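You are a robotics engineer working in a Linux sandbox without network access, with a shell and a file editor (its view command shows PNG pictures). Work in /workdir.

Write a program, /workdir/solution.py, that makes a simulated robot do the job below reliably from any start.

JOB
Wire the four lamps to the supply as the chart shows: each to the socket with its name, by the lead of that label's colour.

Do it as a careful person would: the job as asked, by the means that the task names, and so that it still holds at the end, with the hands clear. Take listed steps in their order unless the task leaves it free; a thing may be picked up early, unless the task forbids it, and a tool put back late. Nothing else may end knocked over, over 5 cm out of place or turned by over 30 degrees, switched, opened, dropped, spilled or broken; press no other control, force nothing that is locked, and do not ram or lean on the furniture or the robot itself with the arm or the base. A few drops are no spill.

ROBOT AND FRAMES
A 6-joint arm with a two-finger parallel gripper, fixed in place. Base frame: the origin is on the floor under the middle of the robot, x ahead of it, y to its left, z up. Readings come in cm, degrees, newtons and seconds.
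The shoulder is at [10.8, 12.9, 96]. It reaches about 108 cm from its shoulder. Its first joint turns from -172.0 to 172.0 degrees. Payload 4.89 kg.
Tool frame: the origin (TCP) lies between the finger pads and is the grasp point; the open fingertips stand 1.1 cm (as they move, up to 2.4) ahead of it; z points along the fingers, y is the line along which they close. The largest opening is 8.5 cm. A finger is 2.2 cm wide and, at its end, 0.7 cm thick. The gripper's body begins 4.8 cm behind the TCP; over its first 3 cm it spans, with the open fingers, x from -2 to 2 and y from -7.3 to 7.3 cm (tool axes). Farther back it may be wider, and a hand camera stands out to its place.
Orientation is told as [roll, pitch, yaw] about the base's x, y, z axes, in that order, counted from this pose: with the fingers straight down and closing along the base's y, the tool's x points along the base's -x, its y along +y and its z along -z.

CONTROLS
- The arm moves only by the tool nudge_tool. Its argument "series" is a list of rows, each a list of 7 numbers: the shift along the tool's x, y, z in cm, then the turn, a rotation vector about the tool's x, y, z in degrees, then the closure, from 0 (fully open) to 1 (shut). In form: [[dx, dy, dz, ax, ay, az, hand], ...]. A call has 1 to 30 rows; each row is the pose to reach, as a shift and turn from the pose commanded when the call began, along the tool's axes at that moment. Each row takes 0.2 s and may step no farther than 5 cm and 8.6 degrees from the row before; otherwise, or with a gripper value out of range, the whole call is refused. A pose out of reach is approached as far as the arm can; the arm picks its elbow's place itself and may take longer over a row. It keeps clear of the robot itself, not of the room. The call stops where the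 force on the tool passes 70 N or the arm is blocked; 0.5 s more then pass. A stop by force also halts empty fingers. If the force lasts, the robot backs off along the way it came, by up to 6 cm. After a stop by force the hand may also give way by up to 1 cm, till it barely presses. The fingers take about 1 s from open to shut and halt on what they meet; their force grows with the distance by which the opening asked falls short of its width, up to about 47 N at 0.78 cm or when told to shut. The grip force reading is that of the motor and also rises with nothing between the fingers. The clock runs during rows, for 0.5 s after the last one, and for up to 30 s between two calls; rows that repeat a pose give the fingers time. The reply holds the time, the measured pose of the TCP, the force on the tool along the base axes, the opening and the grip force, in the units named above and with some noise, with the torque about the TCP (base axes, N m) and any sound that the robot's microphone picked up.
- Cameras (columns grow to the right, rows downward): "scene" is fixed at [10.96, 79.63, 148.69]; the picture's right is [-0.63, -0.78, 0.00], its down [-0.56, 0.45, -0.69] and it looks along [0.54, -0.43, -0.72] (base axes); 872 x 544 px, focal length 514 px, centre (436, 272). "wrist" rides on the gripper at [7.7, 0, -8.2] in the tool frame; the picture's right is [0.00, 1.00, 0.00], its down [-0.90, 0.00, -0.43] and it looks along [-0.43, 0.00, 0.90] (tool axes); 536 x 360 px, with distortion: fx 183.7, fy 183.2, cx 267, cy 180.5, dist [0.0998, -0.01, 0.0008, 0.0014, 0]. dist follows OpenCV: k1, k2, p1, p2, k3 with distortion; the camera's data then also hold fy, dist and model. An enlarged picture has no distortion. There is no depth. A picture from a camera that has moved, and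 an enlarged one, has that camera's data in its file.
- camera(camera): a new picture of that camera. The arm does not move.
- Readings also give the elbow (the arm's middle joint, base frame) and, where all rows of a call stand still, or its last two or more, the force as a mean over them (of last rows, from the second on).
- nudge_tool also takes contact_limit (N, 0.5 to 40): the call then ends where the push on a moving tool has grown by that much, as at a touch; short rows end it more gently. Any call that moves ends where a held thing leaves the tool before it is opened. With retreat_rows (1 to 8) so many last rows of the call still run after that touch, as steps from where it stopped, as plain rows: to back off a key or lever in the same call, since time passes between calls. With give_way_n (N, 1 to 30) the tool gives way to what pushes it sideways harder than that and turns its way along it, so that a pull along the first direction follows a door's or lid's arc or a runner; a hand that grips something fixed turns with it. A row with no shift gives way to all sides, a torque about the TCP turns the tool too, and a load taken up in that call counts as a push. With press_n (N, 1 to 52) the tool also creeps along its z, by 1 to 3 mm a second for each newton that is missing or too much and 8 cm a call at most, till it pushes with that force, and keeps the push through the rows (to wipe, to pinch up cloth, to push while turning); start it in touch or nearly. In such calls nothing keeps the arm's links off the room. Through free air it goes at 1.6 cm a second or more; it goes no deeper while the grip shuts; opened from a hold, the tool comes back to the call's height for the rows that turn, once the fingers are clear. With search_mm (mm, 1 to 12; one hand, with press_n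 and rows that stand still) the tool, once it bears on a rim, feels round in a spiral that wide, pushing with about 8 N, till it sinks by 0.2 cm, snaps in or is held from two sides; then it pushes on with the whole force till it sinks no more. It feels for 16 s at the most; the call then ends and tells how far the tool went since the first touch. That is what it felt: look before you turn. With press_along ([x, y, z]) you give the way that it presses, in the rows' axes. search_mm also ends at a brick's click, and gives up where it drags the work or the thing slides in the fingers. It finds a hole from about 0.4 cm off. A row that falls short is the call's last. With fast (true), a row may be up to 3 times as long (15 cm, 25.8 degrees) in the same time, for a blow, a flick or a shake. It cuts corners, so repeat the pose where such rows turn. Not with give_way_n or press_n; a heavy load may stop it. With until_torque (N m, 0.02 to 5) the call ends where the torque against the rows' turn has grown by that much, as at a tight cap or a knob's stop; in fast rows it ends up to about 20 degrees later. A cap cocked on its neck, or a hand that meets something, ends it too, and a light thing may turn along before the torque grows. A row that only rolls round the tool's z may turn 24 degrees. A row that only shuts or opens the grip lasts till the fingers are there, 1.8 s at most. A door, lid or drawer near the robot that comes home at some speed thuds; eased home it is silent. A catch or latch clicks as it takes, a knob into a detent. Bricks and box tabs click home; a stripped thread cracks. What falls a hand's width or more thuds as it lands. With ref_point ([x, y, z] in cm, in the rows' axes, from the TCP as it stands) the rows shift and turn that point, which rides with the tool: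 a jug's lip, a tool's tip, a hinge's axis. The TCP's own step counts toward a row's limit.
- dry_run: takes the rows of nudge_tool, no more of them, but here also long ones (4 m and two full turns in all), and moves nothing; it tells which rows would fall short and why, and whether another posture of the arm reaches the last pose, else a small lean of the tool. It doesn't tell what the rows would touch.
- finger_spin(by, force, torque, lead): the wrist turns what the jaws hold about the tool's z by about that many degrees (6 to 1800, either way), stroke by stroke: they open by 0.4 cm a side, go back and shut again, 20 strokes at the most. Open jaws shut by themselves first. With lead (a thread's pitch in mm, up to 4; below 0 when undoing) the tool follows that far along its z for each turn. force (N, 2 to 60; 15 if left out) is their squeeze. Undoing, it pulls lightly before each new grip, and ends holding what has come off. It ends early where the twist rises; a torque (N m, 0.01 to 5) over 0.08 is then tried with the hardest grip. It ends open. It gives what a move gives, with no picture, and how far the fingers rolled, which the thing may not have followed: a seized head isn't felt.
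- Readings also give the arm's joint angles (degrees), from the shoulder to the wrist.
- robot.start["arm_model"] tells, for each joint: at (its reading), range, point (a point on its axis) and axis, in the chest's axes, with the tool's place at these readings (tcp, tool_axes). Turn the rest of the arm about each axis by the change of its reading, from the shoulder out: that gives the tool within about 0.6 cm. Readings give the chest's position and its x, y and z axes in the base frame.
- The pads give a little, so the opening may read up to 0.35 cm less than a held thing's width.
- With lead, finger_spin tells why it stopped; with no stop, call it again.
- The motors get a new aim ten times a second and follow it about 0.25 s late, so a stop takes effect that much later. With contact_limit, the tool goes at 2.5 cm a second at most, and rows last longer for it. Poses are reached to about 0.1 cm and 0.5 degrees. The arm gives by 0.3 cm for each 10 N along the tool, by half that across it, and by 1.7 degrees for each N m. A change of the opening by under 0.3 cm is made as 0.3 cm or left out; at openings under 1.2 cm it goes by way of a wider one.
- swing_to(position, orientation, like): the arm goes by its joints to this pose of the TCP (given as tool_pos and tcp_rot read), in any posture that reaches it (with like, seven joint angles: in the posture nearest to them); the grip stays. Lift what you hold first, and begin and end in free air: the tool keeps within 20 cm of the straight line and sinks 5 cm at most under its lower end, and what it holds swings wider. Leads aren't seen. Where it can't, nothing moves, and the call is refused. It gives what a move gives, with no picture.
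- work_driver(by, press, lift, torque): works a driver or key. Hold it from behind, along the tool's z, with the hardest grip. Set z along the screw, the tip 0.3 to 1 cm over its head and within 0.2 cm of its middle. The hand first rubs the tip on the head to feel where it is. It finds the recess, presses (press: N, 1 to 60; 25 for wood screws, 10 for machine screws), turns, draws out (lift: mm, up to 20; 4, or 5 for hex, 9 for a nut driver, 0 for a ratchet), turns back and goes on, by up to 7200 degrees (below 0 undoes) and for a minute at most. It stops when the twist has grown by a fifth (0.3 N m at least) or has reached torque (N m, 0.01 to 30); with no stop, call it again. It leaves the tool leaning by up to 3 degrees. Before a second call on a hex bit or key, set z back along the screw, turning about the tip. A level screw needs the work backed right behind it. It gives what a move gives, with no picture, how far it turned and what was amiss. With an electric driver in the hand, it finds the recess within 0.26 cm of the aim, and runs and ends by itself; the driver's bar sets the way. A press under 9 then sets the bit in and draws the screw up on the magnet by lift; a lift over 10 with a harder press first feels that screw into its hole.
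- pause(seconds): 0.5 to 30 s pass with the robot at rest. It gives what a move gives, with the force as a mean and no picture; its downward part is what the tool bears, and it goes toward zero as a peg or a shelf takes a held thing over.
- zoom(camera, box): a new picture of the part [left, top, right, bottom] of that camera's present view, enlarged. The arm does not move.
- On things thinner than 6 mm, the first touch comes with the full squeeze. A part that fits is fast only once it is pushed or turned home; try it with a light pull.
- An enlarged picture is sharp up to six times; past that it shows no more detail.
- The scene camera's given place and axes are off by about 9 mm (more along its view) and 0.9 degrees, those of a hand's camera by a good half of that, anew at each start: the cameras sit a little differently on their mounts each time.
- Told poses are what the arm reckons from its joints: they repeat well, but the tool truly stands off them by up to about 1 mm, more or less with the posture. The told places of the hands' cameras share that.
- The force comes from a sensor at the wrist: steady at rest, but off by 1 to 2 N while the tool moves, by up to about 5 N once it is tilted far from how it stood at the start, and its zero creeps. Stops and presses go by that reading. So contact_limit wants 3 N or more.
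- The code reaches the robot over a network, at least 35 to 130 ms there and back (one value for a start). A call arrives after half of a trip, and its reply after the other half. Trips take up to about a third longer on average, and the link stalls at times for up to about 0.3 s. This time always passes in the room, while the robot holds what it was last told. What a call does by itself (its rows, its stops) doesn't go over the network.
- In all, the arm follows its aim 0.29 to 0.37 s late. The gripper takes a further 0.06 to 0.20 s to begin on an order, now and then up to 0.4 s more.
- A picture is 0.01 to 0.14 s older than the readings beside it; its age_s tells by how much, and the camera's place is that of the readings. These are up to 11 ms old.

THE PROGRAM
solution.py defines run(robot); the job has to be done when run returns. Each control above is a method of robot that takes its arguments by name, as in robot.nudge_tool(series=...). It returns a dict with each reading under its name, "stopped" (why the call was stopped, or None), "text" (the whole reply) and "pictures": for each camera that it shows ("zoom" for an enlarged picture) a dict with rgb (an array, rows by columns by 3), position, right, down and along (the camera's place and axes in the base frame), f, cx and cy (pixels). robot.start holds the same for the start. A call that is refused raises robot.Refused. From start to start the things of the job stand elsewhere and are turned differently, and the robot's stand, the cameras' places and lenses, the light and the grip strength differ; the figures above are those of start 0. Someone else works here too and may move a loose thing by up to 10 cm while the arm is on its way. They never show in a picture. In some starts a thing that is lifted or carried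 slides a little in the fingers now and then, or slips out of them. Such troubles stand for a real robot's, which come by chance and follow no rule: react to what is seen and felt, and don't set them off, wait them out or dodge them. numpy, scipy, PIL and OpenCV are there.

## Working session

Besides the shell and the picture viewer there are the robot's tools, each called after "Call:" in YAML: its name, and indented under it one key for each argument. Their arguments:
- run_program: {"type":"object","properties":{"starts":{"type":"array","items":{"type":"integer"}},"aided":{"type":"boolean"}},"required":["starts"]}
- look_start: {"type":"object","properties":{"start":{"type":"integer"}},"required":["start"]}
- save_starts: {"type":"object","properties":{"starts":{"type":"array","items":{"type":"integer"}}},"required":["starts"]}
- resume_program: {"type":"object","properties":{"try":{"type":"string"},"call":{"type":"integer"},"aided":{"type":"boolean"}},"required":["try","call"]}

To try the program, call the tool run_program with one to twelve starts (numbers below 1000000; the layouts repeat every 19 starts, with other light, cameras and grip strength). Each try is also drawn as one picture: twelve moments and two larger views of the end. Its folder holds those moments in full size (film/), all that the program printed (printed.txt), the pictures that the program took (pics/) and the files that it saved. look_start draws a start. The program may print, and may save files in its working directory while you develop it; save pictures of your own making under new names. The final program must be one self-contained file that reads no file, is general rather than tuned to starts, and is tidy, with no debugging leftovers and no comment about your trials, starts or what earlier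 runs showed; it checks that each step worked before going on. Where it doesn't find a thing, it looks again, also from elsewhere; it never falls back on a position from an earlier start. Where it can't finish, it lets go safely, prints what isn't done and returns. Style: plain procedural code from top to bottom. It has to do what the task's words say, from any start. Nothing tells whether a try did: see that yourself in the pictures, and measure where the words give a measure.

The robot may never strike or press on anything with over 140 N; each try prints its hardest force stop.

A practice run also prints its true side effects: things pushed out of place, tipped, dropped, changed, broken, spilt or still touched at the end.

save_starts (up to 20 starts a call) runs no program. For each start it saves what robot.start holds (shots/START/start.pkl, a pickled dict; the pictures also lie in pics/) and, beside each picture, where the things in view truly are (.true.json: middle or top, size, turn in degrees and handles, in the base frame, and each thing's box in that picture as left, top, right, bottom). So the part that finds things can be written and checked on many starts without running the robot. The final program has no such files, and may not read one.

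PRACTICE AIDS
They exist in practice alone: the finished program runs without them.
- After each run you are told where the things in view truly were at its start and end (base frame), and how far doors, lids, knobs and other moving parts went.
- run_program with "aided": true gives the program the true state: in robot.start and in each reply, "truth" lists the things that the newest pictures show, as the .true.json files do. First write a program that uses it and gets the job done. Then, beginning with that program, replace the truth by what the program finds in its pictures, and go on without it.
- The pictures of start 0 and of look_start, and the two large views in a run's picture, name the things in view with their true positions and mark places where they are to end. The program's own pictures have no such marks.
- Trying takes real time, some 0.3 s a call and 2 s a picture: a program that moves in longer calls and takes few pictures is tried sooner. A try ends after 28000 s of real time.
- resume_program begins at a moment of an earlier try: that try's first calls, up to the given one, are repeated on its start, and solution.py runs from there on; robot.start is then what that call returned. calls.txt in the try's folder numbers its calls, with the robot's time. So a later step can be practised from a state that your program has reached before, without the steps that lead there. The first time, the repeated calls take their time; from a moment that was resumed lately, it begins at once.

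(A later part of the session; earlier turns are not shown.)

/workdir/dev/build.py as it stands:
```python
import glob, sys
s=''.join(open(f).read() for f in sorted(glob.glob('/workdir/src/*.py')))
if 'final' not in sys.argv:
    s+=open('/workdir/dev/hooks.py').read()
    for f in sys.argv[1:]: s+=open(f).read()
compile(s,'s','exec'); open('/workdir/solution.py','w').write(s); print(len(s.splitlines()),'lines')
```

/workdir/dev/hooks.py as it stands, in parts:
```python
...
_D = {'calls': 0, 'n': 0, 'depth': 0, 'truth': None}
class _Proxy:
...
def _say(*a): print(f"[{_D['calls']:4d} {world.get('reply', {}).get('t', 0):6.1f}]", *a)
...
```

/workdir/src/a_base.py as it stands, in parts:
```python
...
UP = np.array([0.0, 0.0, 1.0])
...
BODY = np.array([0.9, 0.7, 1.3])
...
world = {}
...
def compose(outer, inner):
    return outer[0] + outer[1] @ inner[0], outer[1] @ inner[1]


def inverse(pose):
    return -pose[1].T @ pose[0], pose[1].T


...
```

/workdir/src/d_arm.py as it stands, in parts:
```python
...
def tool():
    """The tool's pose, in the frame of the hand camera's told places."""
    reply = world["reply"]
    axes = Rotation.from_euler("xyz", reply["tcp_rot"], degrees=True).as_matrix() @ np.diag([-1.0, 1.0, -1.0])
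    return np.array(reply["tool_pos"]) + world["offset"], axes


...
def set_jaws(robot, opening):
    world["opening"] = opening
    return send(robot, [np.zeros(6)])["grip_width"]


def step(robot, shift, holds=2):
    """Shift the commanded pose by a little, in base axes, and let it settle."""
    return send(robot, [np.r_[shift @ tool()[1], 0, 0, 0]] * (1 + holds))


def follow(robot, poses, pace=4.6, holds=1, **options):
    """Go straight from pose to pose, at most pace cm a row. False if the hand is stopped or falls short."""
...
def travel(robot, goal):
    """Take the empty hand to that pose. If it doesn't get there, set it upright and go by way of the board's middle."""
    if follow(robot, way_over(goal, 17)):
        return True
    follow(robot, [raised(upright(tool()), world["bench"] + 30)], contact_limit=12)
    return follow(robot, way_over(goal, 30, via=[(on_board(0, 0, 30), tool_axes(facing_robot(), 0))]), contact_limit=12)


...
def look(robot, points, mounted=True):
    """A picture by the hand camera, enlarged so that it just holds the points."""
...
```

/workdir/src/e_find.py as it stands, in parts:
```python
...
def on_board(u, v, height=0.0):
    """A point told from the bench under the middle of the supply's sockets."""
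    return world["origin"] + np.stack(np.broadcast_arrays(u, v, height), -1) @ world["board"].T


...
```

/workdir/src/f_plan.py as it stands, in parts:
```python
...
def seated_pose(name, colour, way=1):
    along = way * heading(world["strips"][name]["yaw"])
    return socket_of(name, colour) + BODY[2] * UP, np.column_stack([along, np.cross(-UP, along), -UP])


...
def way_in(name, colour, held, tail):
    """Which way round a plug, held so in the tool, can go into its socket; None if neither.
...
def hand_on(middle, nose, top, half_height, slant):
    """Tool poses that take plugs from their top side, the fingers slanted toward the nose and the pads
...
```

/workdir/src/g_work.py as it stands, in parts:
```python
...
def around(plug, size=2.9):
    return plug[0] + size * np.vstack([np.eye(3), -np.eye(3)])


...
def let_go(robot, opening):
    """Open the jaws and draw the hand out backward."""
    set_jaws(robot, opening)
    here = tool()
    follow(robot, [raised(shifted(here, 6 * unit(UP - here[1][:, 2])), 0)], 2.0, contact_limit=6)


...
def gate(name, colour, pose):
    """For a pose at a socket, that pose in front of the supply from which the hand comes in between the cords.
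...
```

Call:
run_program:
  starts: [0,2,8,9]
  aided: true

```text
start 0: the program ran to its end; ended at 818 s after 408 calls; force stops 0; side effects: none; picture: runs/020_start0/film.png
truly, at the start (base frame, cm): blue test lead middle [44.8, 64.2, 74.3]; blue plug middle [32.5, 60.3, 74.7], turned -62.0 degrees; blue plug middle [34.8, 56.1, 74.7], turned -62.0 degrees; red test lead middle [58.2, 64.2, 74.3]; red plug middle [47.3, 58.2, 74.7], turned -36.0 degrees; red plug middle [51.2, 55.4, 74.7], turned -36.0 degrees; green test lead middle [85.2, 26.1, 74.3]; green plug middle [73.8, 20.1, 74.7], turned -51.0 degrees; green plug middle [76.8, 16.3, 74.7], turned -51.0 degrees; yellow test lead middle [97.7, 15.3, 74.3]; yellow plug middle [87.8, 7.1, 74.7], turned -40.0 degrees; yellow plug middle [91.5, 4.1, 74.7], turned -40.0 degrees
truly, at the end (base frame, cm): blue test lead middle [66.8, 34.8, 85.2]; blue plug middle [74.9, 29.7, 78.7], turned -45.0 degrees; blue plug middle [59.8, 27.2, 79.5], turned -45.0 degrees; red test lead middle [65.0, 40.7, 81.4]; red plug middle [51.3, 35.7, 79.5], turned -46.0 degrees; red plug middle [69.3, 35.4, 78.7], turned -44.0 degrees; green test lead middle [71.5, 33.4, 83.2]; green plug middle [63.7, 41.0, 78.7], turned -47.0 degrees; green plug middle [64.0, 23.0, 79.5], turned -45.0 degrees; yellow test lead middle [59.0, 41.2, 82.3]; yellow plug middle [57.9, 46.7, 78.7], turned 135.0 degrees; yellow plug middle [55.5, 31.5, 79.5], turned -45.0 degrees
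 tilt 5.2 | err [-0.12 -0.06  0.19] tilt 5 
[ 377  768.6]       step [0. 0. 0.] at [13.58 10.53  7.4 ] F [ 1.46 -0.81  1.76] 1.8
[ 378  769.9]       step [ 0.   0.  -0.4] at [13.58 10.51  7.07] F [ 1.37 -0.64  3.37] 1.8
[ 379  771.2]       step [ 0.    0.   -0.13] at [13.58 10.5   7.06] F [ 1.19 -0.69  6.31] 1.8
[ 380  771.2] pose_in_hand -> [-0.52  0.04  2.38] a 48.6 yaw 0.1 gap 0.19 borne 4.7 est tilt 0.4 | err [-0.1  -0.09  0.19] tilt 0 
[ 380  771.2] socket_seen -> [-0.06  0.02  0.  ] 
[ 381  772.5]       step [0.   0.   0.77] at [13.56 10.52  7.66] F [ 1.42 -0.7   1.6 ] 1.8
[ 381  772.5] take_aim -> [-0.53  0.05  2.41] a 48.6 yaw 0.1 gap 0.21 tip [0.99 0.05 4.13] 
[ 388  784.4] line_up -> err [ 0.06  0.   -0.07] 0.4 
[ 389  785.5]       step [0. 0. 0.] at [12.03 10.54  7.41] F [ 1.22 -1.59  1.76] 1.8
[ 390  786.9]       step [ 0.    0.   -0.53] at [12.02 10.51  7.1 ] F [ 0.88 -2.66  4.94] 1.8
[ 391  788.2]       step [-0.   -0.01 -0.3 ] at [11.98 10.47  6.79] F [ 0.15 -1.92  6.63] 1.8
[ 392  789.5]       step [-0.01 -0.   -0.3 ] at [11.98 10.5   6.7 ] F [-0.2  -4.18 10.41] 1.8
[ 393  790.8]       step [-0.02 -0.03 -0.3 ] at [11.98 10.46  6.58] F [-1.21 -1.9  14.38] 1.8
[ 394  790.8]   ! nudge_tool None snap F [0.2, -0.9, 11.6] w 1.8 at [12.06 10.38  6.1 ]
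[ 394  792.1]       step [-0.03 -0.   -0.3 ] at [11.96 10.46  6.18] F [-0.11 -1.32 14.27] 1.8
[ 395  793.3]       step [-0.   -0.01  0.47] at [11.96 10.49  6.16] F [1.98 0.15 2.7 ] 1.8
[ 395  793.3] press -> True 0.08 
[ 399  813.8] come_clear -> at [ 15.95 -11.07  30.02] 
[ 399  813.8] connect -> ======= lamp blue True (3.6s)
[ 401  815.5]     fit 401 moved [-0.02  0.05  0.04] 0.5deg [0.89 0.33 0.38]  | err [-0.03  0.08  0.22] tilt 1
[ 402  815.5]     fit 402 moved [0.02 0.01 0.07] 1.3deg [0.93 0.17 1.  ]  | err [-0.08  0.06  0.26] tilt 1
[ 403  815.5]     fit 403 moved [-0.06  0.04  0.06] 0.7deg [0.93 0.33 1.  ]  | err [-0.08  0.05  0.24] tilt 1
[ 404  815.5]     fit 404 moved [-0.02 -0.04  0.15] 1.0deg [1.   0.17 0.62]  | err [0.   0.13 0.33] tilt 1
[ 405  815.5]     fit 405 moved [-0.01  0.02  0.06] 0.2deg [1. 0. 1.]  | err [-0.17  0.04  0.27] tilt 1
[ 406  815.5]     fit 406 moved [-0.04  0.    0.07] 0.3deg [1. 0. 1.]  | err [-0.14 -0.01  0.28] tilt 1
[ 407  815.5]     fit 407 moved [ 0.04 -0.02  0.14] 0.5deg [1. 0. 1.]  | err [-0.1   0.06  0.35] tilt 1
[ 408  815.5]     fit 408 moved [ 0.01 -0.02  0.11] 0.2deg [1. 0. 1.]  | err [-0.07  0.03  0.32] tilt 0
[ 408  815.5] inspect -> open [] (1.6s)

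start 2: the program ran to its end; ended at 983 s after 499 calls; force stops 0; side effects: none; picture: runs/020_start2/film.png
truly, at the start (base frame, cm): blue test lead middle [26.5, 83.2, 74.3]; blue plug middle [18.7, 73.0, 74.7], turned -26.0 degrees; blue plug middle [23.0, 70.9, 74.7], turned -26.0 degrees; red test lead middle [43.8, 65.6, 74.3]; red plug middle [33.7, 58.3, 74.7], turned -51.0 degrees; red plug middle [36.8, 54.6, 74.7], turned -51.0 degrees; green test lead middle [61.1, 28.2, 74.3]; green plug middle [50.9, 19.8, 74.7], turned -15.0 degrees; green plug middle [55.5, 18.5, 74.7], turned -15.0 degrees; yellow test lead middle [82.4, 25.9, 74.3]; yellow plug middle [78.2, 13.8, 74.7], turned -9.0 degrees; yellow plug middle [82.9, 13.1, 74.7], turned -9.0 degrees
truly, at the end (base frame, cm): blue test lead middle [52.4, 41.1, 86.3]; blue plug middle [60.8, 36.7, 78.7], turned -45.0 degrees; blue plug middle [45.6, 34.3, 79.5], turned -45.0 degrees; red test lead middle [47.2, 48.0, 85.6]; red plug middle [55.1, 42.5, 78.7], turned -43.0 degrees; red plug middle [37.1, 42.8, 79.5], turned -44.0 degrees; green test lead middle [56.4, 36.0, 84.0]; green plug middle [49.5, 48.1, 78.7], turned -47.0 degrees; green plug middle [49.8, 30.0, 79.5], turned -45.0 degrees; yellow test lead middle [48.6, 45.6, 85.8]; yellow plug middle [41.4, 38.5, 79.5], turned -44.0 degrees; yellow plug middle [43.8, 53.7, 78.7], turned -45.0 degrees
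 938.0]       step [ 0.    0.   -0.13] at [13.62 10.74  7.27] F [0.48 0.18 5.88] 1.81
[ 475  938.0] pose_in_hand -> [-0.56 -0.01  2.26] a 56.0 yaw -0.1 gap 0.23 borne 3.8 est tilt 1.1 | err [0.09 0.06 0.03] tilt 0 (1.1s)
[ 475  938.0] socket_seen -> [-0.01  0.02  0.  ] 
[ 476  940.2]       step [0.   0.   0.69] at [13.65 10.81  7.73] F [ 0.14 -0.42  0.7 ] 1.81
[ 476  940.2] take_aim -> [-0.58 -0.01  2.31] a 56.0 yaw -0.1 gap 0.26 tip [ 0.7  -0.01  4.22] (1.1s)
[ 477  941.7] line_up -> err [ 0.   -0.02  0.02] 0.4 
[ 478  942.8]       step [0. 0. 0.] at [11.98 10.72  7.58] F [ 0.9  -0.28  0.57] 1.81
[ 479  944.1]       step [ 0.   0.  -0.6] at [12.01 10.7   7.03] F [ 0.87 -1.81  2.5 ] 1.81
[ 480  945.4]       step [-0.   -0.02 -0.3 ] at [12.01 10.67  6.81] F [ 0.67 -0.66  5.41] 1.81
[ 481  946.7]       step [-0.  -0.  -0.3] at [12.   10.69  6.69] F [ 0.28 -1.49  9.08] 1.81
[ 482  948.0]       step [-0.01 -0.01 -0.3 ] at [12.   10.68  6.41] F [ 0.42 -1.5  10.05] 1.81
[ 483  948.0]   ! nudge_tool None snap F [-1.0, -1.6, 12.0] w 1.81 at [11.97 10.58  6.2 ]
[ 483  949.3]       step [-0.01 -0.01 -0.3 ] at [12.02 10.68  6.22] F [ 0.4  -1.89 11.47] 1.81
[ 484  950.5]       step [0.02 0.   0.41] at [12.02 10.7   6.23] F [ 0.85 -0.14  3.5 ] 1.81
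[ 484  950.5] press -> True 0.01 
[ 488  955.1]   ! nudge_tool stopped in row 4: the force on the tool changed by as much as was asked; the commanded pose now lies on the row's line, as far along as the tool got None F [1.5, 0.2, 0.5] w 3.13 at [14.35 -3.19 11.77]
[ 490  976.5] come_clear -> at [23.99  3.99 30.04] 
[ 490  976.5] connect -> ======= lamp blue True (4.8s)
[ 492  979.9]     fit 492 moved [ 0.05  0.05 -0.03] 1.1deg [1.   0.33 1.  ]  | err [ 0.06  0.17 -0.03] tilt 2
[ 493  979.9]     fit 493 moved [ 0.04 -0.02  0.07] 0.9deg [0.92 0.25 1.  ]  | err [0.09 0.   0.07] tilt 1
[ 494  979.9]     fit 494 moved [-0.03  0.01  0.07] 0.6deg [0.6 0.2 1. ]  | err [0.11 0.05 0.08] tilt 1
[ 495  979.9]     fit 495 moved [0.04 0.01 0.03] 0.5deg [1.   0.17 1.  ]  | err [0.09 0.09 0.04] tilt 1
[ 496  979.9]     fit 496 moved [-0.    0.02 -0.01] 0.3deg [1. 0. 1.]  | err [0.08 0.07 0.06] tilt 0
[ 497  979.9]     fit 497 moved [ 0.04 -0.02 -0.09] 1.8deg [1. 0. 1.]  | err [ 0.11  0.11 -0.02] tilt 2
[ 498  979.9]     fit 498 moved [ 0.03 -0.01  0.14] 1.1deg [1. 0. 1.]  | err [0.13 0.01 0.21] tilt 1
[ 499  979.9]     fit 499 moved [ 0.03 -0.02  0.09] 0.5deg [1. 0. 1.]  | err [0.05 0.02 0.15] tilt 1
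[ 499  979.9] inspect -> open [] (2.1s)

start 8: the program ran to its end; ended at 907 s after 424 calls; force stops 0; side effects: none; picture: runs/020_start8/film.png
truly, at the start (base frame, cm): blue test lead middle [33.8, 73.9, 74.3]; blue plug middle [25.7, 63.9, 74.7], turned -28.0 degrees; blue plug middle [29.9, 61.6, 74.7], turned -28.0 degrees; red test lead middle [47.6, 75.7, 74.3]; red plug middle [38.6, 69.0, 74.7], turned -67.0 degrees; red plug middle [40.4, 64.6, 74.7], turned -67.0 degrees; green test lead middle [62.5, 37.8, 74.3]; green plug middle [50.1, 33.1, 74.7], turned -45.0 degrees; green plug middle [53.5, 29.7, 74.7], turned -45.0 degrees; yellow test lead middle [73.3, 31.9, 74.3]; yellow plug middle [63.5, 23.7, 74.7], turned -39.0 degrees; yellow plug middle [67.2, 20.6, 74.7], turned -39.0 degrees
truly, at the end (base frame, cm): blue test lead middle [59.8, 55.7, 85.8]; blue plug middle [67.9, 50.9, 78.7], turned -45.0 degrees; blue plug middle [52.7, 48.4, 79.5], turned -45.0 degrees; red test lead middle [52.2, 63.6, 81.5]; red plug middle [44.2, 56.9, 79.5], turned -45.0 degrees; red plug middle [62.2, 56.6, 78.7], turned -44.0 degrees; green test lead middle [64.5, 53.5, 81.5]; green plug middle [56.6, 62.2, 78.7], turned -46.0 degrees; green plug middle [57.0, 44.2, 79.5], turned -44.0 degrees; yellow test lead middle [56.2, 59.5, 84.4]; yellow plug middle [48.4, 52.7, 79.5], turned -44.0 degrees; yellow plug middle [50.9, 67.8, 78.7], turned -45.0 degrees
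d -> [-0.52  0.01  2.41] a 48.1 yaw -0.5 gap 0.20 borne 4.0 est tilt 0.2 | err [ 0.1  -0.04  0.19] tilt 1 
[ 399  848.5] socket_seen -> [-0.01  0.09  0.  ] 
[ 400  850.3]       step [0.   0.   0.69] at [13.56 10.49  7.58] F [2.97 0.14 0.  ] 1.79
[ 400  850.3] take_aim -> [-0.59  0.01  2.53] a 48.1 yaw -0.5 gap 0.25 tip [ 0.95 -0.01  4.25] 
[ 401  851.8] line_up -> err [-0.03  0.01 -0.02] 0.4 
[ 402  852.9]       step [0. 0. 0.] at [12.   10.45  7.48] F [ 4.14 -0.15 -0.48] 1.79
[ 403  854.2]       step [ 0.    0.   -0.58] at [12.06 10.41  6.99] F [ 3.77 -1.03  2.42] 1.79
[ 404  855.6]       step [-0.   -0.01 -0.3 ] at [12.03 10.39  6.9 ] F [ 3.42 -0.79  5.65] 1.79
[ 405  856.9]       step [-0.01 -0.01 -0.3 ] at [12.03 10.4   6.72] F [ 4.39 -3.09  8.33] 1.79
[ 406  858.2]       step [ 0.   -0.04 -0.3 ] at [12.05 10.35  6.65] F [ 3.32 -1.69 11.09] 1.79
[ 407  859.5]       step [-0.01 -0.02 -0.3 ] at [12.03 10.36  6.56] F [ 3.08 -2.13 14.61] 1.79
[ 408  859.5]   ! nudge_tool None snap F [1.7, -1.7, 15.0] w 1.79 at [12.03 10.41  6.11]
[ 408  860.8]       step [-0.01 -0.02 -0.45] at [12.04 10.37  6.13] F [ 2.53 -1.41 16.12] 1.79
[ 409  861.9]       step [0.02 0.01 0.85] at [12.04 10.41  6.15] F [ 4.12 10.6  -2.8 ] 1.79
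[ 409  861.9] press -> True 0.01 
[ 413  866.9]   ! nudge_tool stopped in row 11: the force on the tool changed by as much as was asked; the commanded pose now lies on the row's line, as far along as the tool got None F [-0.6, 0.4, 0.1] w 3.17 at [ 16.13 -11.22  29.09]
[ 415  902.0] come_clear -> at [23.97  3.97 30.01] 
[ 415  902.0] connect -> ======= lamp blue True (3.6s)
[ 417  905.4]     fit 417 moved [ 0.04  0.04 -0.06] 1.2deg [1.   0.17 1.  ]  | err [0.07 0.02 0.08] tilt 1
[ 418  905.4]     fit 418 moved [ 0.04 -0.02  0.04] 2.0deg [0.96 0.17 1.  ]  | err [ 0.06 -0.06  0.18] tilt 2
[ 419  905.4]     fit 419 moved [-0.07  0.01  0.01] 1.5deg [0.67 0.17 1.  ]  | err [ 0.02 -0.02  0.15] tilt 2
[ 420  905.4]     fit 420 moved [ 0.02 -0.01 -0.01] 1.2deg [1.   0.33 1.  ]  | err [0.02 0.01 0.13] tilt 2
[ 421  905.4]     fit 421 moved [ 0.01 -0.03  0.01] 0.4deg [1. 0. 1.]  | err [ 0.05 -0.03  0.19] tilt 1
[ 422  905.4]     fit 422 moved [-0.03 -0.04  0.09] 1.1deg [1. 0. 1.]  | err [-0.01 -0.1   0.27] tilt 1
[ 423  905.4]     fit 423 moved [ 0.03 -0.05 -0.  ] 1.2deg [1. 0. 1.]  | err [ 0.08 -0.08  0.18] tilt 2
[ 424  905.4]     fit 424 moved [-0.02 -0.05  0.08] 0.6deg [1. 0. 1.]  | err [ 0.09 -0.07  0.26] tilt 1
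[ 424  905.4] inspect -> open [] (1.6s)

start 9: the program ran to its end; ended at 1058 s after 550 calls; force stops 0; side effects: none; picture: runs/020_start9/film.png
truly, at the start (base frame, cm): blue test lead middle [36.1, 65.6, 74.3]; blue plug middle [26.6, 56.8, 74.7], turned -36.0 degrees; blue plug middle [30.5, 54.0, 74.7], turned -36.0 degrees; red test lead middle [42.4, 53.4, 74.3]; red plug middle [33.3, 46.4, 74.7], turned -63.0 degrees; red plug middle [35.5, 42.1, 74.7], turned -63.0 degrees; green test lead middle [84.8, 40.2, 74.3]; green plug middle [75.0, 31.3, 74.7], turned -14.0 degrees; green plug middle [79.6, 30.1, 74.7], turned -14.0 degrees; yellow test lead middle [77.5, 23.9, 74.3]; yellow plug middle [67.7, 15.6, 74.7], turned -6.0 degrees; yellow plug middle [72.5, 15.2, 74.7], turned -6.0 degrees
truly, at the end (base frame, cm): blue test lead middle [63.3, 45.3, 85.5]; blue plug middle [71.4, 40.3, 78.7], turned -45.0 degrees; blue plug middle [56.2, 37.8, 79.5], turned -45.0 degrees; red test lead middle [54.6, 54.2, 80.9]; red plug middle [47.7, 46.4, 79.6], turned -45.0 degrees; red plug middle [65.7, 46.0, 78.7], turned -45.0 degrees; green test lead middle [67.2, 40.9, 83.1]; green plug middle [60.1, 51.6, 78.7], turned -45.0 degrees; green plug middle [60.4, 33.5, 79.5], turned -45.0 degrees; yellow test lead middle [54.4, 53.2, 81.9]; yellow plug middle [51.9, 42.2, 79.6], turned -45.0 degrees; yellow plug middle [54.4, 57.3, 78.7], turned 135.0 degrees; wiring chart middle [77.7, 66.7, 87.3], turned -39.0 degrees
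.7]       step [ 0.    0.   -0.13] at [13.57 10.46  7.27] F [-0.02  1.53  4.93] 1.79
[ 524 1017.7] pose_in_hand -> [-0.52 -0.    2.46] a 51.6 yaw -0.5 gap 0.32 borne 4.8 est tilt 0.9 | err [-0.05  0.06 -0.  ] tilt 0 
[ 524 1017.7] socket_seen -> [0.06 0.   0.  ] 
[ 525 1019.0]       step [0.   0.   0.71] at [13.6  10.45  7.79] F [ 0.64  1.77 -1.2 ] 1.79
[ 525 1019.0] take_aim -> [-0.51 -0.    2.45] a 51.6 yaw -0.5 gap 0.32 tip [ 0.92 -0.02  4.25] 
[ 527 1022.1] line_up -> err [0.   0.01 0.04] 0.5 
[ 528 1023.2]       step [0. 0. 0.] at [12.06 10.57  7.64] F [ 1.15  1.92 -0.5 ] 1.79
[ 529 1024.5]       step [ 0.    0.   -0.64] at [12.06 10.51  7.09] F [0.69 0.4  1.85] 1.79
[ 530 1025.8]       step [-0.01 -0.02 -0.3 ] at [12.07 10.5   6.89] F [0.43 2.06 4.37] 1.79
[ 531 1027.1]       step [-0.01  0.   -0.3 ] at [12.05 10.51  6.79] F [0.03 1.63 8.01] 1.79
[ 532 1028.4]       step [-0.01 -0.   -0.3 ] at [12.05 10.5   6.69] F [ 0.67 -0.9  11.6 ] 1.79
[ 533 1028.4]   ! nudge_tool None snap F [1.6, 1.7, 9.0] w 1.79 at [12.15 10.45  6.23]
[ 533 1029.6]       step [-0.01 -0.03 -0.3 ] at [12.08 10.51  6.28] F [-0.08  2.15  9.26] 1.79
[ 534 1030.7]       step [ 0.01 -0.    0.45] at [12.08 10.53  6.29] F [0.22 3.46 2.9 ] 1.79
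[ 534 1030.7] press -> True 0.05 
[ 538 1051.1] come_clear -> at [ 16.13 -10.85  30.09] 
[ 538 1051.1] connect -> ======= lamp blue True (6.3s)
[ 540 1052.9]     fit 540 moved [-0.02  0.08 -0.05] 1.1deg [1.   0.17 1.  ]  | err [-0.09  0.1  -0.04] tilt 2
[ 541 1052.9]     fit 541 moved [0.03 0.01 0.07] 1.5deg [0.89 0.33 1.  ]  | err [-0.06 -0.01  0.07] tilt 2
[ 542 1052.9]     fit 542 moved [-0.14  0.02  0.08] 1.4deg [0.67 0.33 0.75]  | err [-0.16  0.02  0.09] tilt 3
[ 543 1052.9]     fit 543 moved [-0.06 -0.    0.09] 0.5deg [0.86 0.17 0.75]  | err [-0.09 -0.04  0.09] tilt 1
[ 544 1052.9]     fit 544 moved [-0.04  0.02  0.05] 0.5deg [1. 0. 1.]  | err [-0.1   0.03  0.1 ] tilt 1
[ 545 1052.9]     fit 545 moved [-0.03 -0.01 -0.07] 2.1deg [1. 1. 1.]  | err [-0.1   0.1  -0.01] tilt 3
[ 546 1052.9]     fit 546 moved [-0.05 -0.06  0.34] 1.1deg [1.   1.   0.67]  | err [-0.01 -0.16  0.3 ] tilt 3
[ 547 1052.9]     fit 547 moved [-0.12 -0.02  0.28] 1.8deg [0.77 1.   0.71]  | err [-0.02 -0.1   0.24] tilt 3
[ 549 1057.1]     fit 549 moved [0.   0.01 0.2 ] 1.4deg [1.   0.2  0.75]  | err [ 0.04 -0.09  0.16] tilt 3
[ 550 1057.1]     fit 550 moved [-0.02 -0.01  0.18] 0.8deg [0.85 0.   0.75]  | err [ 0.08 -0.09  0.14] tilt 3
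[ 550 1057.1] inspect -> open [] (2.4s)
```

```bash
cd /workdir && for s in 0 2 8 9; do echo "== $s"; grep "connect ->\|press ->\|  ! \|inspect\|resting_place\|choose_grasp" runs/020_start$s/printed.txt | sed 's/stopped in row/row/; s/the force on the tool changed by as much as was asked; the commanded pose now lies on the row.s line, as far along as the tool got/LIMIT/' | grep -v "None snap" | cut -c1-150 > /tmp/l$s.txt; grep -c "press -> False" /tmp/l$s.txt; done; cat /tmp/l9.txt
```

```text
== 0
0
== 2
2
== 8
1
== 9
3
[  20   27.8] choose_grasp -> fit False cost 0.0 w 1.8 open 3.4 held [ 0.15 -0.    2.04] a 10.0 yaw 0.0 gap 0.30 
[  26   37.0] resting_place -> [-37.5   -5.     0.71] head -75 down -0 roll 0 
[  37   63.1] choose_grasp -> fit True cost 0.0 w 1.8 open 3.4 held [-0.45  0.    2.17] a 60.0 yaw -0.0 gap 0.30 
[  61  117.1] press -> True -0.01 
[  65  130.3] connect -> ======= lamp red True (7.1s)
[  74  138.1] choose_grasp -> fit False cost 0.0 w 1.8 open 3.4 held [ 0.16 -0.    2.  ] a 10.0 yaw -0.0 gap 0.30 
[  80  149.1] resting_place -> [21.   -9.    0.75] head 0 down -0 roll 0 
[  82  158.6]   ! nudge_tool row 5: LIMIT None F [-1.0, 0.1, 0.5] w 1.79 at [21.07 -8.52  2.88]
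[  91  172.2] choose_grasp -> fit True cost 0.0 w 1.8 open 3.4 held [-0.56  0.    2.23] a 60.0 yaw -0.0 gap 0.30 
[ 117  223.0] press -> True -0.00 
[ 121  235.7] connect -> ======= lamp green True (7.5s)
[ 130  243.7] choose_grasp -> fit False cost 0.2 w 1.8 open 3.4 held [0.13 0.   2.15] a 10.0 yaw -0.0 gap 0.30 
[ 136  254.8] resting_place -> [-19.5  -7.    0.7] head 15 down -0 roll 0 
[ 147  273.1] choose_grasp -> fit True cost 3.1 w 1.8 open 3.4 held [-0.33  0.    2.37] a 48.0 yaw -0.0 gap 0.30 
[ 172  317.4] press -> True 0.16 
[ 176  332.2] connect -> ======= supply red True (8.8s)
[ 185  340.7] choose_grasp -> fit False cost 4.1 w 1.4 open 3.0 held [0.12 0.   2.21] a 10.0 yaw 0.0 gap 0.30 
[ 196  359.3] choose_grasp -> fit False cost 0.0 w 1.8 open 3.4 held [0.15 0.   2.05] a 10.0 yaw 0.0 gap 0.30 
[ 202  371.0] resting_place -> [19.5 -7.   0.7] head -15 down 0 roll 0 
[ 237  424.0] choose_grasp -> fit True cost 2.3 w 1.8 open 3.4 held [-0.37  0.    2.41] a 48.0 yaw 0.0 gap 0.30 
[ 267  474.1] press -> False -0.23 
[ 275  484.4] press -> True -0.46 
[ 279  499.5] connect -> ======= supply green True (16.7s)
[ 288  508.5] choose_grasp -> fit True cost 0.0 w 1.8 open 3.4 held [-0.55  0.    2.23] a 60.0 yaw -0.0 gap 0.30 
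[ 313  556.8] press -> True -0.02 
[ 317  571.7] connect -> ======= supply yellow True (3.0s)
[ 326  581.8] choose_grasp -> fit True cost 0.5 w 1.8 open 3.4 held [-0.44  0.    2.31] a 54.0 yaw 0.0 gap 0.30 
[ 338  630.9] resting_place -> [-37.5   3.    0.7] head -75 down 0 roll 0 (1.1s)
[ 339  630.9]   ! nudge_tool row 4: LIMIT None F [1.7, -6.4, -1.7] w 1.79 at [-18.46   8.85  11.49]
[ 340  635.4]   ! nudge_tool row 2: LIMIT None F [3.5, -8.3, -1.4] w 1.79 at [-18.79   8.39  11.66]
[ 341  636.9]   ! nudge_tool row 2: LIMIT None F [3.2, -8.4, -3.3] w 1.79 at [-18.23   8.21  14.58]
[ 342  639.2]   ! nudge_tool row 19: LIMIT None F [-1.9, 7.0, -0.4] w 1.79 at [23.63 -5.07 13.66]
[ 343  658.2]   ! nudge_tool row 1: LIMIT None F [-4.3, 9.4, -1.6] w 1.79 at [23.95 -5.16 13.28]
[ 344  659.7]   ! nudge_tool row 3: LIMIT None F [-4.4, 9.6, -3.0] w 1.79 at [23.66 -5.18 17.78]
[ 348  668.6]   ! nudge_tool None thud F [-1.3, 0.6, 0.3] w 3.36 at [13.82  8.12 32.85]
[ 353  677.3] choose_grasp -> fit True cost 1.5 w 1.4 open 3.0 held [0.05 0.   2.03] a 48.0 yaw 0.0 gap 0.30 
[ 367  703.4] choose_grasp -> fit False cost 2.1 w 1.8 open 3.4 held [0.18 0.   1.86] a 10.0 yaw -0.0 gap 0.30 
[ 373  715.8] resting_place -> [28.5  -5.    0.88] head 60 down 0 roll 0 (1.3s)
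[ 384  738.6] choose_grasp -> fit False cost 2.5 w 1.4 open 3.0 held [0.14 0.   2.12] a 10.0 yaw 0.0 gap 0.30 
[ 390  749.5] resting_place -> [25.5 -9.   0.7] head 30 down -0 roll 0 (1.3s)
[ 401  769.0] choose_grasp -> fit True cost 1.2 w 1.8 open 3.4 held [-0.54  0.    2.22] a 60.0 yaw -0.0 gap 0.30 
[ 422  824.0] press -> False 0.97 
[ 440  844.6] press -> True 0.03 
[ 444  864.8] connect -> ======= lamp yellow True (18.1s)
[ 453  873.5] choose_grasp -> fit True cost 0.0 w 1.8 open 3.4 held [-0.56 -0.    2.23] a 60.0 yaw -0.0 gap 0.30 
[ 480  924.8] press -> True 0.00 
[ 484  939.7] connect -> ======= supply blue True (3.6s)
[ 493  948.5] choose_grasp -> fit True cost 0.5 w 1.8 open 3.4 held [-0.44  0.    2.32] a 54.0 yaw -0.0 gap 0.30 
[ 516 1009.4] press -> False 1.00 
[ 534 1030.7] press -> True 0.05 
[ 538 1051.1] connect -> ======= lamp blue True (6.3s)
[ 550 1057.1] inspect -> open [] (2.4s)
```

View /workdir/runs/020_start9/film.png

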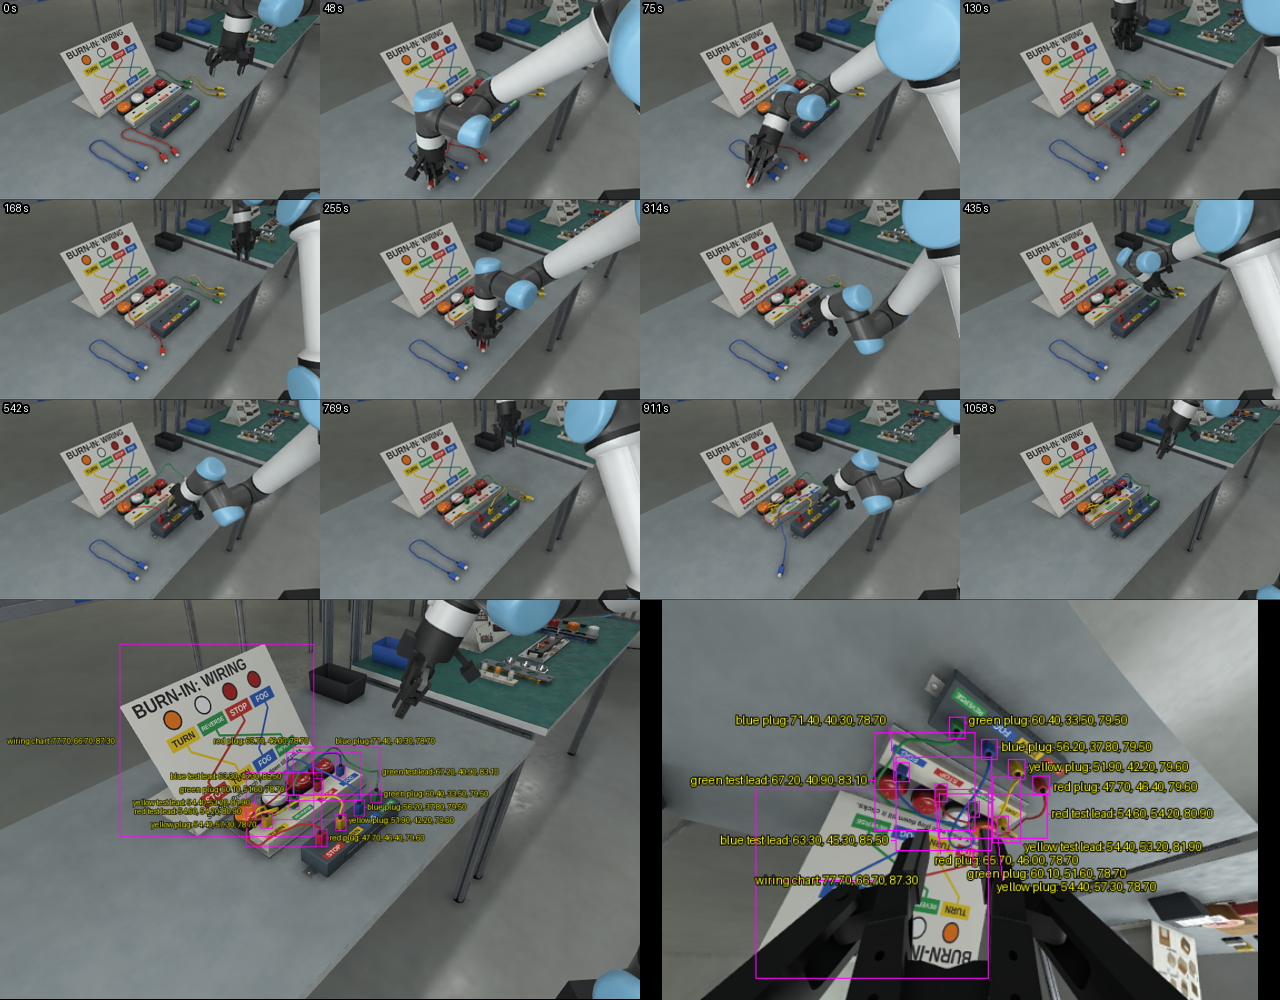

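```bash
cd /workdir && cat > dev/lg.sh <<'EOF'
#!/bin/bash
# usage: lg.sh run from to [pattern to drop]
awk -v a=$2 -v b=$3 '{n=substr($0,2,4)+0; if(n>=a&&n<=b) print}' runs/$1/printed.txt | grep -v "${4:-  step }" | sed 's/stopped in row/row/; s/the force on the tool changed by as much as was asked; the commanded pose now lies on the row.s line, as far along as the tool got/LIMIT/' | cut -c1-170
EOF
chmod +x dev/lg.sh; dev/lg.sh 020_start9 317 402
cat > dev/hist.py <<'EOF'
import pickle,glob,sys,numpy as np
np.set_printoptions(precision=2,suppress=True,linewidth=200)
last={}
for f in sorted(glob.glob(f'runs/{sys.argv[1]}/d*.pkl')):
    a,st=pickle.load(open(f,'rb'))
    if 'origin' not in st: continue
    for t in st['reply'].get('truth') or []:
        if t['name'].endswith('plug') and t['tilt']<12:
            p=(np.array(t['centre'])-st['origin'])@st['board']; key=(t['name'],round(p[0]/1.0),round(p[1]/6))
            val=(t['centre'][2],t['tilt'])
            if t['centre'][2]<79.9 and last.get(key)!=val: print(f.split('/')[-1][:6],key,val)
            last[key]=val
EOF
python3 dev/hist.py 020_start9 | grep "red plug', -9\|yellow plug', -3"
```

```text
[ 317  571.7] come_clear -> at [ -3.   -10.19  30.03] 
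[ 317  571.7] connect -> ======= supply yellow True (3.0s)
[ 317  571.7] connect ======= lamp yellow
[ 320  573.4] survey -> [[29.2, -5.9]] 
[ 326  581.8] plug_in -> [29.2  -5.91  0.63] head 103 down -0 roll 0 | err [-0.14 -0.02 -0.02] tilt 90 (1.0s)
[ 326  581.8] choose_grasp -> fit True cost 0.5 w 1.8 open 3.4 held [-0.44  0.    2.31] a 54.0 yaw 0.0 gap 0.30 
[ 328  588.5]     fit 328 moved [ 0.07 -0.04 -0.04] 0.1deg [1. 1. 1.]  | err [-0.07 -0.06 -0.06] tilt 90
[ 330  591.0]     fit 330 moved [ 0.02  0.04 -0.03] 0.2deg [1. 1. 1.]  | err [-0.05 -0.03 -0.09] tilt 90
[ 331  592.7] take -> True width 1.79 
[ 333  594.0] pose_in_hand -> [-0.42  0.02  2.34] a 54.7 yaw -0.1 gap 0.35 borne 4.9 est tilt 89.0 | err [ 0.01  0.02 -0.03] tilt 90 
[ 335  626.0] bring_over -> True at [-11.96  10.91   9.68] 
[ 337  627.7] pose_in_hand -> [-0.41  0.01  2.44] a 46.0 yaw -0.1 gap 0.26 borne 4.8 est tilt 8.7 | err [-0.02 -0.03  0.03] tilt 9 
[ 338  630.9] resting_place -> [-37.5   3.    0.7] head -75 down 0 roll 0 (1.1s)
[ 339  630.9]   ! nudge_tool row 4: LIMIT None F [1.7, -6.4, -1.7] w 1.79 at [-18.46   8.85  11.49]
[ 340  635.4]   ! nudge_tool row 2: LIMIT None F [3.5, -8.3, -1.4] w 1.79 at [-18.79   8.39  11.66]
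[ 341  636.9]   ! nudge_tool row 2: LIMIT None F [3.2, -8.4, -3.3] w 1.79 at [-18.23   8.21  14.58]
[ 342  639.2]   ! nudge_tool row 19: LIMIT None F [-1.9, 7.0, -0.4] w 1.79 at [23.63 -5.07 13.66]
[ 343  658.2]   ! nudge_tool row 1: LIMIT None F [-4.3, 9.4, -1.6] w 1.79 at [23.95 -5.16 13.28]
[ 344  659.7]   ! nudge_tool row 3: LIMIT None F [-4.4, 9.6, -3.0] w 1.79 at [23.66 -5.18 17.78]
[ 348  668.6]   ! nudge_tool None thud F [-1.3, 0.6, 0.3] w 3.36 at [13.82  8.12 32.85]
[ 353  677.3] plug_in -> [16.12  0.63  1.73] head 109 down 24 roll 65 | err [-0.08 -0.16  0.19] tilt 62 (1.2s)
[ 353  677.3] choose_grasp -> fit True cost 1.5 w 1.4 open 3.0 held [0.05 0.   2.03] a 48.0 yaw 0.0 gap 0.30 
[ 355  684.2]     fit 355 moved [ 0.11  0.05 -0.08] 13.8deg [0.81 1.   1.  ]  | err [-0.05 -0.04  0.11] tilt 64
[ 357  686.9]     fit 357 moved [-0.38  0.03  0.07] 12.4deg [0.19 0.43 0.1 ]  | err [-1.64 -2.06  0.98] tilt 87
[ 358  688.6] take -> False width 0.0 
[ 367  703.4] plug_in -> [16.71  2.8   1.06] head 113 down -0 roll 36 | err [-0.07  0.03  0.02] tilt 90 
[ 367  703.4] choose_grasp -> fit False cost 2.1 w 1.8 open 3.4 held [0.18 0.   1.86] a 10.0 yaw -0.0 gap 0.30 
[ 369  709.9]     fit 369 moved [ 0.06 -0.05 -0.01] 0.2deg [1.  0.5 1. ]  | err [-0.01 -0.01  0.01] tilt 90
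[ 371  712.6]     fit 371 moved [ 0.27 -0.41 -0.03] 1.8deg [0.36 0.7  0.  ]  | err [ 0.05 -0.07  0.18] tilt 90
[ 372  714.5] take -> True width 1.89 
[ 373  715.8] resting_place -> [28.5  -5.    0.88] head 60 down 0 roll 0 (1.3s)
[ 384  738.6] plug_in -> [22.65 -3.09  0.74] head 36 down -6 roll 71 | err [ 0.02  0.03 -0.21] tilt 97 (1.1s)
[ 384  738.6] choose_grasp -> fit False cost 2.5 w 1.4 open 3.0 held [0.14 0.   2.12] a 10.0 yaw 0.0 gap 0.30 
[ 386  743.6]     fit 386 moved [-0.19 -0.05 -0.01] 2.5deg [0.22 0.56 1.  ]  | err [-0.17 -0.02 -0.21] tilt 97
[ 388  746.4]     fit 388 moved [-0.01 -0.   -0.03] 0.3deg [0.42 0.56 0.67]  | err [-0.18 -0.02 -0.24] tilt 97
[ 389  748.2] take -> True width 1.84 
[ 390  749.5] resting_place -> [25.5 -9.   0.7] head 30 down -0 roll 0 (1.3s)
[ 401  769.0] plug_in -> [20.07 -4.79  0.9 ] head 17 down -3 roll 4 | err [-0.15  0.02  0.06] tilt 93 
[ 401  769.0] choose_grasp -> fit True cost 1.2 w 1.8 open 3.4 held [-0.54  0.    2.22] a 60.0 yaw -0.0 gap 0.30 
d0185_ ('red plug', -9, 0) (79.5, 1)
d0326_ ('yellow plug', -3, 0) (79.5, 0)
d0338_ ('red plug', -9, 0) (79.5, 0)
d0353_ ('red plug', -9, 0) (79.6, 4)
d0353_ ('yellow plug', -3, 0) (79.6, 3)
d0444_ ('red plug', -9, 0) (79.5, 1)
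d0444_ ('yellow plug', -3, 0) (79.5, 0)
d0453_ ('red plug', -9, 0) (79.6, 4)
d0453_ ('yellow plug', -3, 0) (79.6, 3)
d0463_ ('red plug', -9, 0) (79.6, 3)
d0484_ ('red plug', -9, 0) (79.6, 4)
d0493_ ('red plug', -9, 0) (79.6, 3)
```

```bash
cd /workdir && ls runs/020_start9/*inspect* && python3 dev/hist.py 018_start2 | tail -12; cat > dev/e12.py <<'EOF'


def run(robot):
    robot = _Proxy(robot)
    world.update(_pk.load(open('/workdir/runs/020_start9/d0550_inspect.pkl', 'rb'))[1])
    world['lens']['rgb'] = np.zeros((360, 536, 3)); world['reply'] = robot.start
    for colour in ('red', 'yellow', 'green'):
        held = inverse(hand_on(np.zeros(3), UP, np.eye(3)[1], BODY[1], np.array(56.0)))
        way = way_in('supply', colour, held, on_board(0, 12))
        goal = compose(seated_pose('supply', colour, way), inverse(held))
        world['opening'] = 3.4
        travel(robot, gate('supply', colour, goal)); follow(robot, [goal], 1.0, holds=2)
        look(robot, around(seated_pose('supply', colour)))
        _say(colour, [t for t in _D['truth'] if t['name'] == colour + ' plug'])
        set_jaws(robot, 0)
        step(robot, np.zeros(3))
        for k in range(8):
            step(robot, 0.12 * UP)
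        look(robot, around(seated_pose('supply', colour)))
        _say(colour, [t for t in _D['truth'] if t['name'] == colour + ' plug'])
        let_go(robot, 3.4); follow(robot, [gate('supply', colour, tool())])
EOF
python3 - <<'EOF'
import pickle,base64,zlib
st=pickle.load(open('/workdir/runs/020_start9/d0550_inspect.pkl','rb'))[1]; st.pop('reply'); st.pop('lying',None)
s=open('/workdir/dev/e12.py').read().replace("_pk.load(open('/workdir/runs/020_start9/d0550_inspect.pkl', 'rb'))[1]", "_pk.loads(%r)"%pickle.dumps(st))
open('/tmp/e12.py','w').write(s)
EOF
python3 dev/build.py /tmp/e12.py
```

```text
runs/020_start9/d0550_inspect.pkl
d0083_ ('red plug', 4, 2) (78.7, 0)
d0127_ ('green plug', -6, 2) (79.7, 1)
d0145_ ('green plug', -6, 2) (79.7, 1)
d0161_ ('green plug', -6, 2) (79.7, 1)
d0176_ ('green plug', -6, 2) (79.7, 1)
d0193_ ('red plug', 4, 2) (78.7, 1)
d0193_ ('green plug', -5, 2) (79.7, 1)
d0209_ ('red plug', 4, 2) (78.7, 0)
d0218_ ('red plug', 4, 2) (78.7, 1)
d0218_ ('green plug', -4, 2) (78.7, 1)
d0274_ ('red plug', -9, 0) (79.5, 0)
d0382_ ('green plug', 9, 0) (79.7, 1)
1524 lines
```

Call:
resume_program:
  try: "020_start9"
  call: 550
  aided: true

```text
start 9: the program crashed; ended at 1058 s after 0 calls; force stops 0; side effects: none; picture: runs/021_start9/film.png
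truly, at the start (base frame, cm): blue test lead middle [36.1, 65.6, 74.3]; blue plug middle [26.6, 56.8, 74.7], turned -36.0 degrees; blue plug middle [30.5, 54.0, 74.7], turned -36.0 degrees; red test lead middle [42.4, 53.4, 74.3]; red plug middle [33.3, 46.4, 74.7], turned -63.0 degrees; red plug middle [35.5, 42.1, 74.7], turned -63.0 degrees; green test lead middle [84.8, 40.2, 74.3]; green plug middle [75.0, 31.3, 74.7], turned -14.0 degrees; green plug middle [79.6, 30.1, 74.7], turned -14.0 degrees; yellow test lead middle [77.5, 23.9, 74.3]; yellow plug middle [67.7, 15.6, 74.7], turned -6.0 degrees; yellow plug middle [72.5, 15.2, 74.7], turned -6.0 degrees
truly, at the end (base frame, cm): blue test lead middle [63.3, 45.3, 85.5]; blue plug middle [71.4, 40.3, 78.7], turned -45.0 degrees; blue plug middle [56.2, 37.8, 79.5], turned -45.0 degrees; red test lead middle [54.6, 54.2, 80.9]; red plug middle [47.7, 46.4, 79.6], turned -45.0 degrees; red plug middle [65.7, 46.0, 78.7], turned -45.0 degrees; green test lead middle [67.2, 40.9, 83.1]; green plug middle [60.1, 51.6, 78.7], turned -45.0 degrees; green plug middle [60.4, 33.5, 79.5], turned -45.0 degrees; yellow test lead middle [54.4, 53.2, 81.9]; yellow plug middle [51.9, 42.2, 79.6], turned -45.0 degrees; yellow plug middle [54.4, 57.3, 78.7], turned 135.0 degrees; wiring chart middle [77.7, 66.7, 87.3], turned -39.0 degrees
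Traceback (most recent call last):
  File "solution.py", line 1513, in run
    goal = compose(seated_pose('supply', colour, way), inverse(held))
                   ~~~~~~~~~~~^^^^^^^^^^^^^^^^^^^^^^^
  File "solution.py", line 991, in seated_pose
    along = way * heading(world["strips"][name]["yaw"])
            ~~~~^~~~~~~~~~~~~~~~~~~~~~~~~~~~~~~~~~~~~~~
TypeError: unsupported operand type(s) for *: 'NoneType' and 'float'
```

```bash
cd /workdir && sed -i "s/        way = way_in('supply', colour, held, on_board(0, 12))/        keep, world['seated'] = world['seated'], set(); way = way_in('supply', colour, held, on_board(0, 12)); world['seated'] = keep/" /tmp/e12.py dev/e12.py && python3 dev/build.py /tmp/e12.py
```

```text
1524 lines
```

Call:
resume_program:
  try: "020_start9"
  call: 550
  aided: true

```text
start 9: the program crashed; ended at 1081 s after 16 calls; force stops 0; side effects: none; picture: runs/022_start9/film.png
truly, at the start (base frame, cm): blue test lead middle [36.1, 65.6, 74.3]; blue plug middle [26.6, 56.8, 74.7], turned -36.0 degrees; blue plug middle [30.5, 54.0, 74.7], turned -36.0 degrees; red test lead middle [42.4, 53.4, 74.3]; red plug middle [33.3, 46.4, 74.7], turned -63.0 degrees; red plug middle [35.5, 42.1, 74.7], turned -63.0 degrees; green test lead middle [84.8, 40.2, 74.3]; green plug middle [75.0, 31.3, 74.7], turned -14.0 degrees; green plug middle [79.6, 30.1, 74.7], turned -14.0 degrees; yellow test lead middle [77.5, 23.9, 74.3]; yellow plug middle [67.7, 15.6, 74.7], turned -6.0 degrees; yellow plug middle [72.5, 15.2, 74.7], turned -6.0 degrees
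truly, at the end (base frame, cm): blue test lead middle [63.3, 45.3, 85.5]; blue plug middle [71.4, 40.3, 78.7], turned -45.0 degrees; blue plug middle [56.2, 37.8, 79.5], turned -45.0 degrees; red test lead middle [57.0, 55.4, 79.6]; red plug middle [49.0, 46.5, 79.3], turned -69.0 degrees; red plug middle [65.7, 46.0, 78.7], turned -45.0 degrees; green test lead middle [67.2, 40.9, 83.1]; green plug middle [60.1, 51.6, 78.7], turned -45.0 degrees; green plug middle [60.4, 33.5, 79.5], turned -45.0 degrees; yellow test lead middle [54.4, 53.2, 81.9]; yellow plug middle [51.9, 42.2, 79.6], turned -45.0 degrees; yellow plug middle [54.4, 57.3, 78.7], turned 135.0 degrees; wiring chart middle [77.7, 66.7, 87.3], turned -39.0 degrees
[   3 1063.2] red [{'name': 'red plug', 'centre': [47.7, 46.4, 79.6], 'size': [1.8, 1.4, 4.6], 'yaw': -45.0, 'tilt': 3, 'foot_top_z': [77.2, 81.9]}, {'name': 'red plug', 'centre': [65.7, 46.0, 78.7], 'size': [1.8, 1.4, 4.6], 'yaw': -45.0, 'tilt': 3, 'foot_top_z': [76.4, 81.1]}]
[   5 1066.1]       step [0. 0. 0.] at [-9.06 -1.26  7.08] F [ 1.15  1.47 -0.32] 1.84
[   6 1067.4]       step [0.   0.   0.12] at [-9.05 -1.25  7.08] F [ 0.75  1.41 -2.97] 1.84
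[   7 1068.6]       step [0.   0.   0.12] at [-9.05 -1.24  7.09] F [ 0.51  0.55 -6.56] 1.84
[   8 1069.9]       step [0.   0.   0.12] at [-9.05 -1.23  7.1 ] F [  0.68  -0.55 -12.57] 1.79
[   9 1071.2]       step [0.   0.   0.12] at [-9.03 -1.21  7.1 ] F [  0.84  -1.18 -15.96] 1.79
[  10 1072.5]       step [0.   0.   0.12] at [-9.03 -1.21  7.13] F [  0.89  -1.18 -18.08] 1.79
[  11 1072.5]   ! nudge_tool None pop F [1.4, 0.3, 0.8] w 1.79 at [-8.94 -1.2   8.01]
[  11 1073.8]       step [0.   0.   0.12] at [-9.03 -1.1   7.99] F [  0.05  -1.16 -10.42] 1.79
[  12 1075.0]       step [0.   0.   0.12] at [-9.09 -1.24  7.94] F [ 0.18  1.35 -0.01] 1.79
[  13 1076.3]       step [0.   0.   0.12] at [-9.09 -1.23  8.05] F [ 0.13  1.83 -0.81] 1.79
[  14 1076.3] red [{'name': 'red plug', 'centre': [47.7, 46.4, 80.6], 'size': [1.8, 1.4, 4.6], 'yaw': -45.0, 'tilt': 3, 'foot_top_z': [78.2, 82.9]}, {'name': 'red plug', 'centre': [65.7, 46.0, 78.7], 'size': [1.8, 1.4, 4.6], 'yaw': -45.0, 'tilt': 3, 'foot_top_z': [76.4, 81.1]}]
Traceback (most recent call last):
  File "solution.py", line 1524, in run
    let_go(robot, 3.4); follow(robot, [gate('supply', colour, tool())])
    ~~~~~~^^^^^^^^^^^^
  File "solution.py", line 1432, in let_go
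    robot.zoom(camera='scene', box=_box(robot))
                                   ~~~~^^^^^^^
  File "solution.py", line 1434, in _box
    c = project(view_of(robot.start['pictures']['scene']), on_board(0, 4, 10)); c = np.clip(c, [200, 125], [671, 418])
                        ~~~~~~~~~~~~~~~~~~~~~~~^^^^^^^^^
KeyError: 'scene'
```

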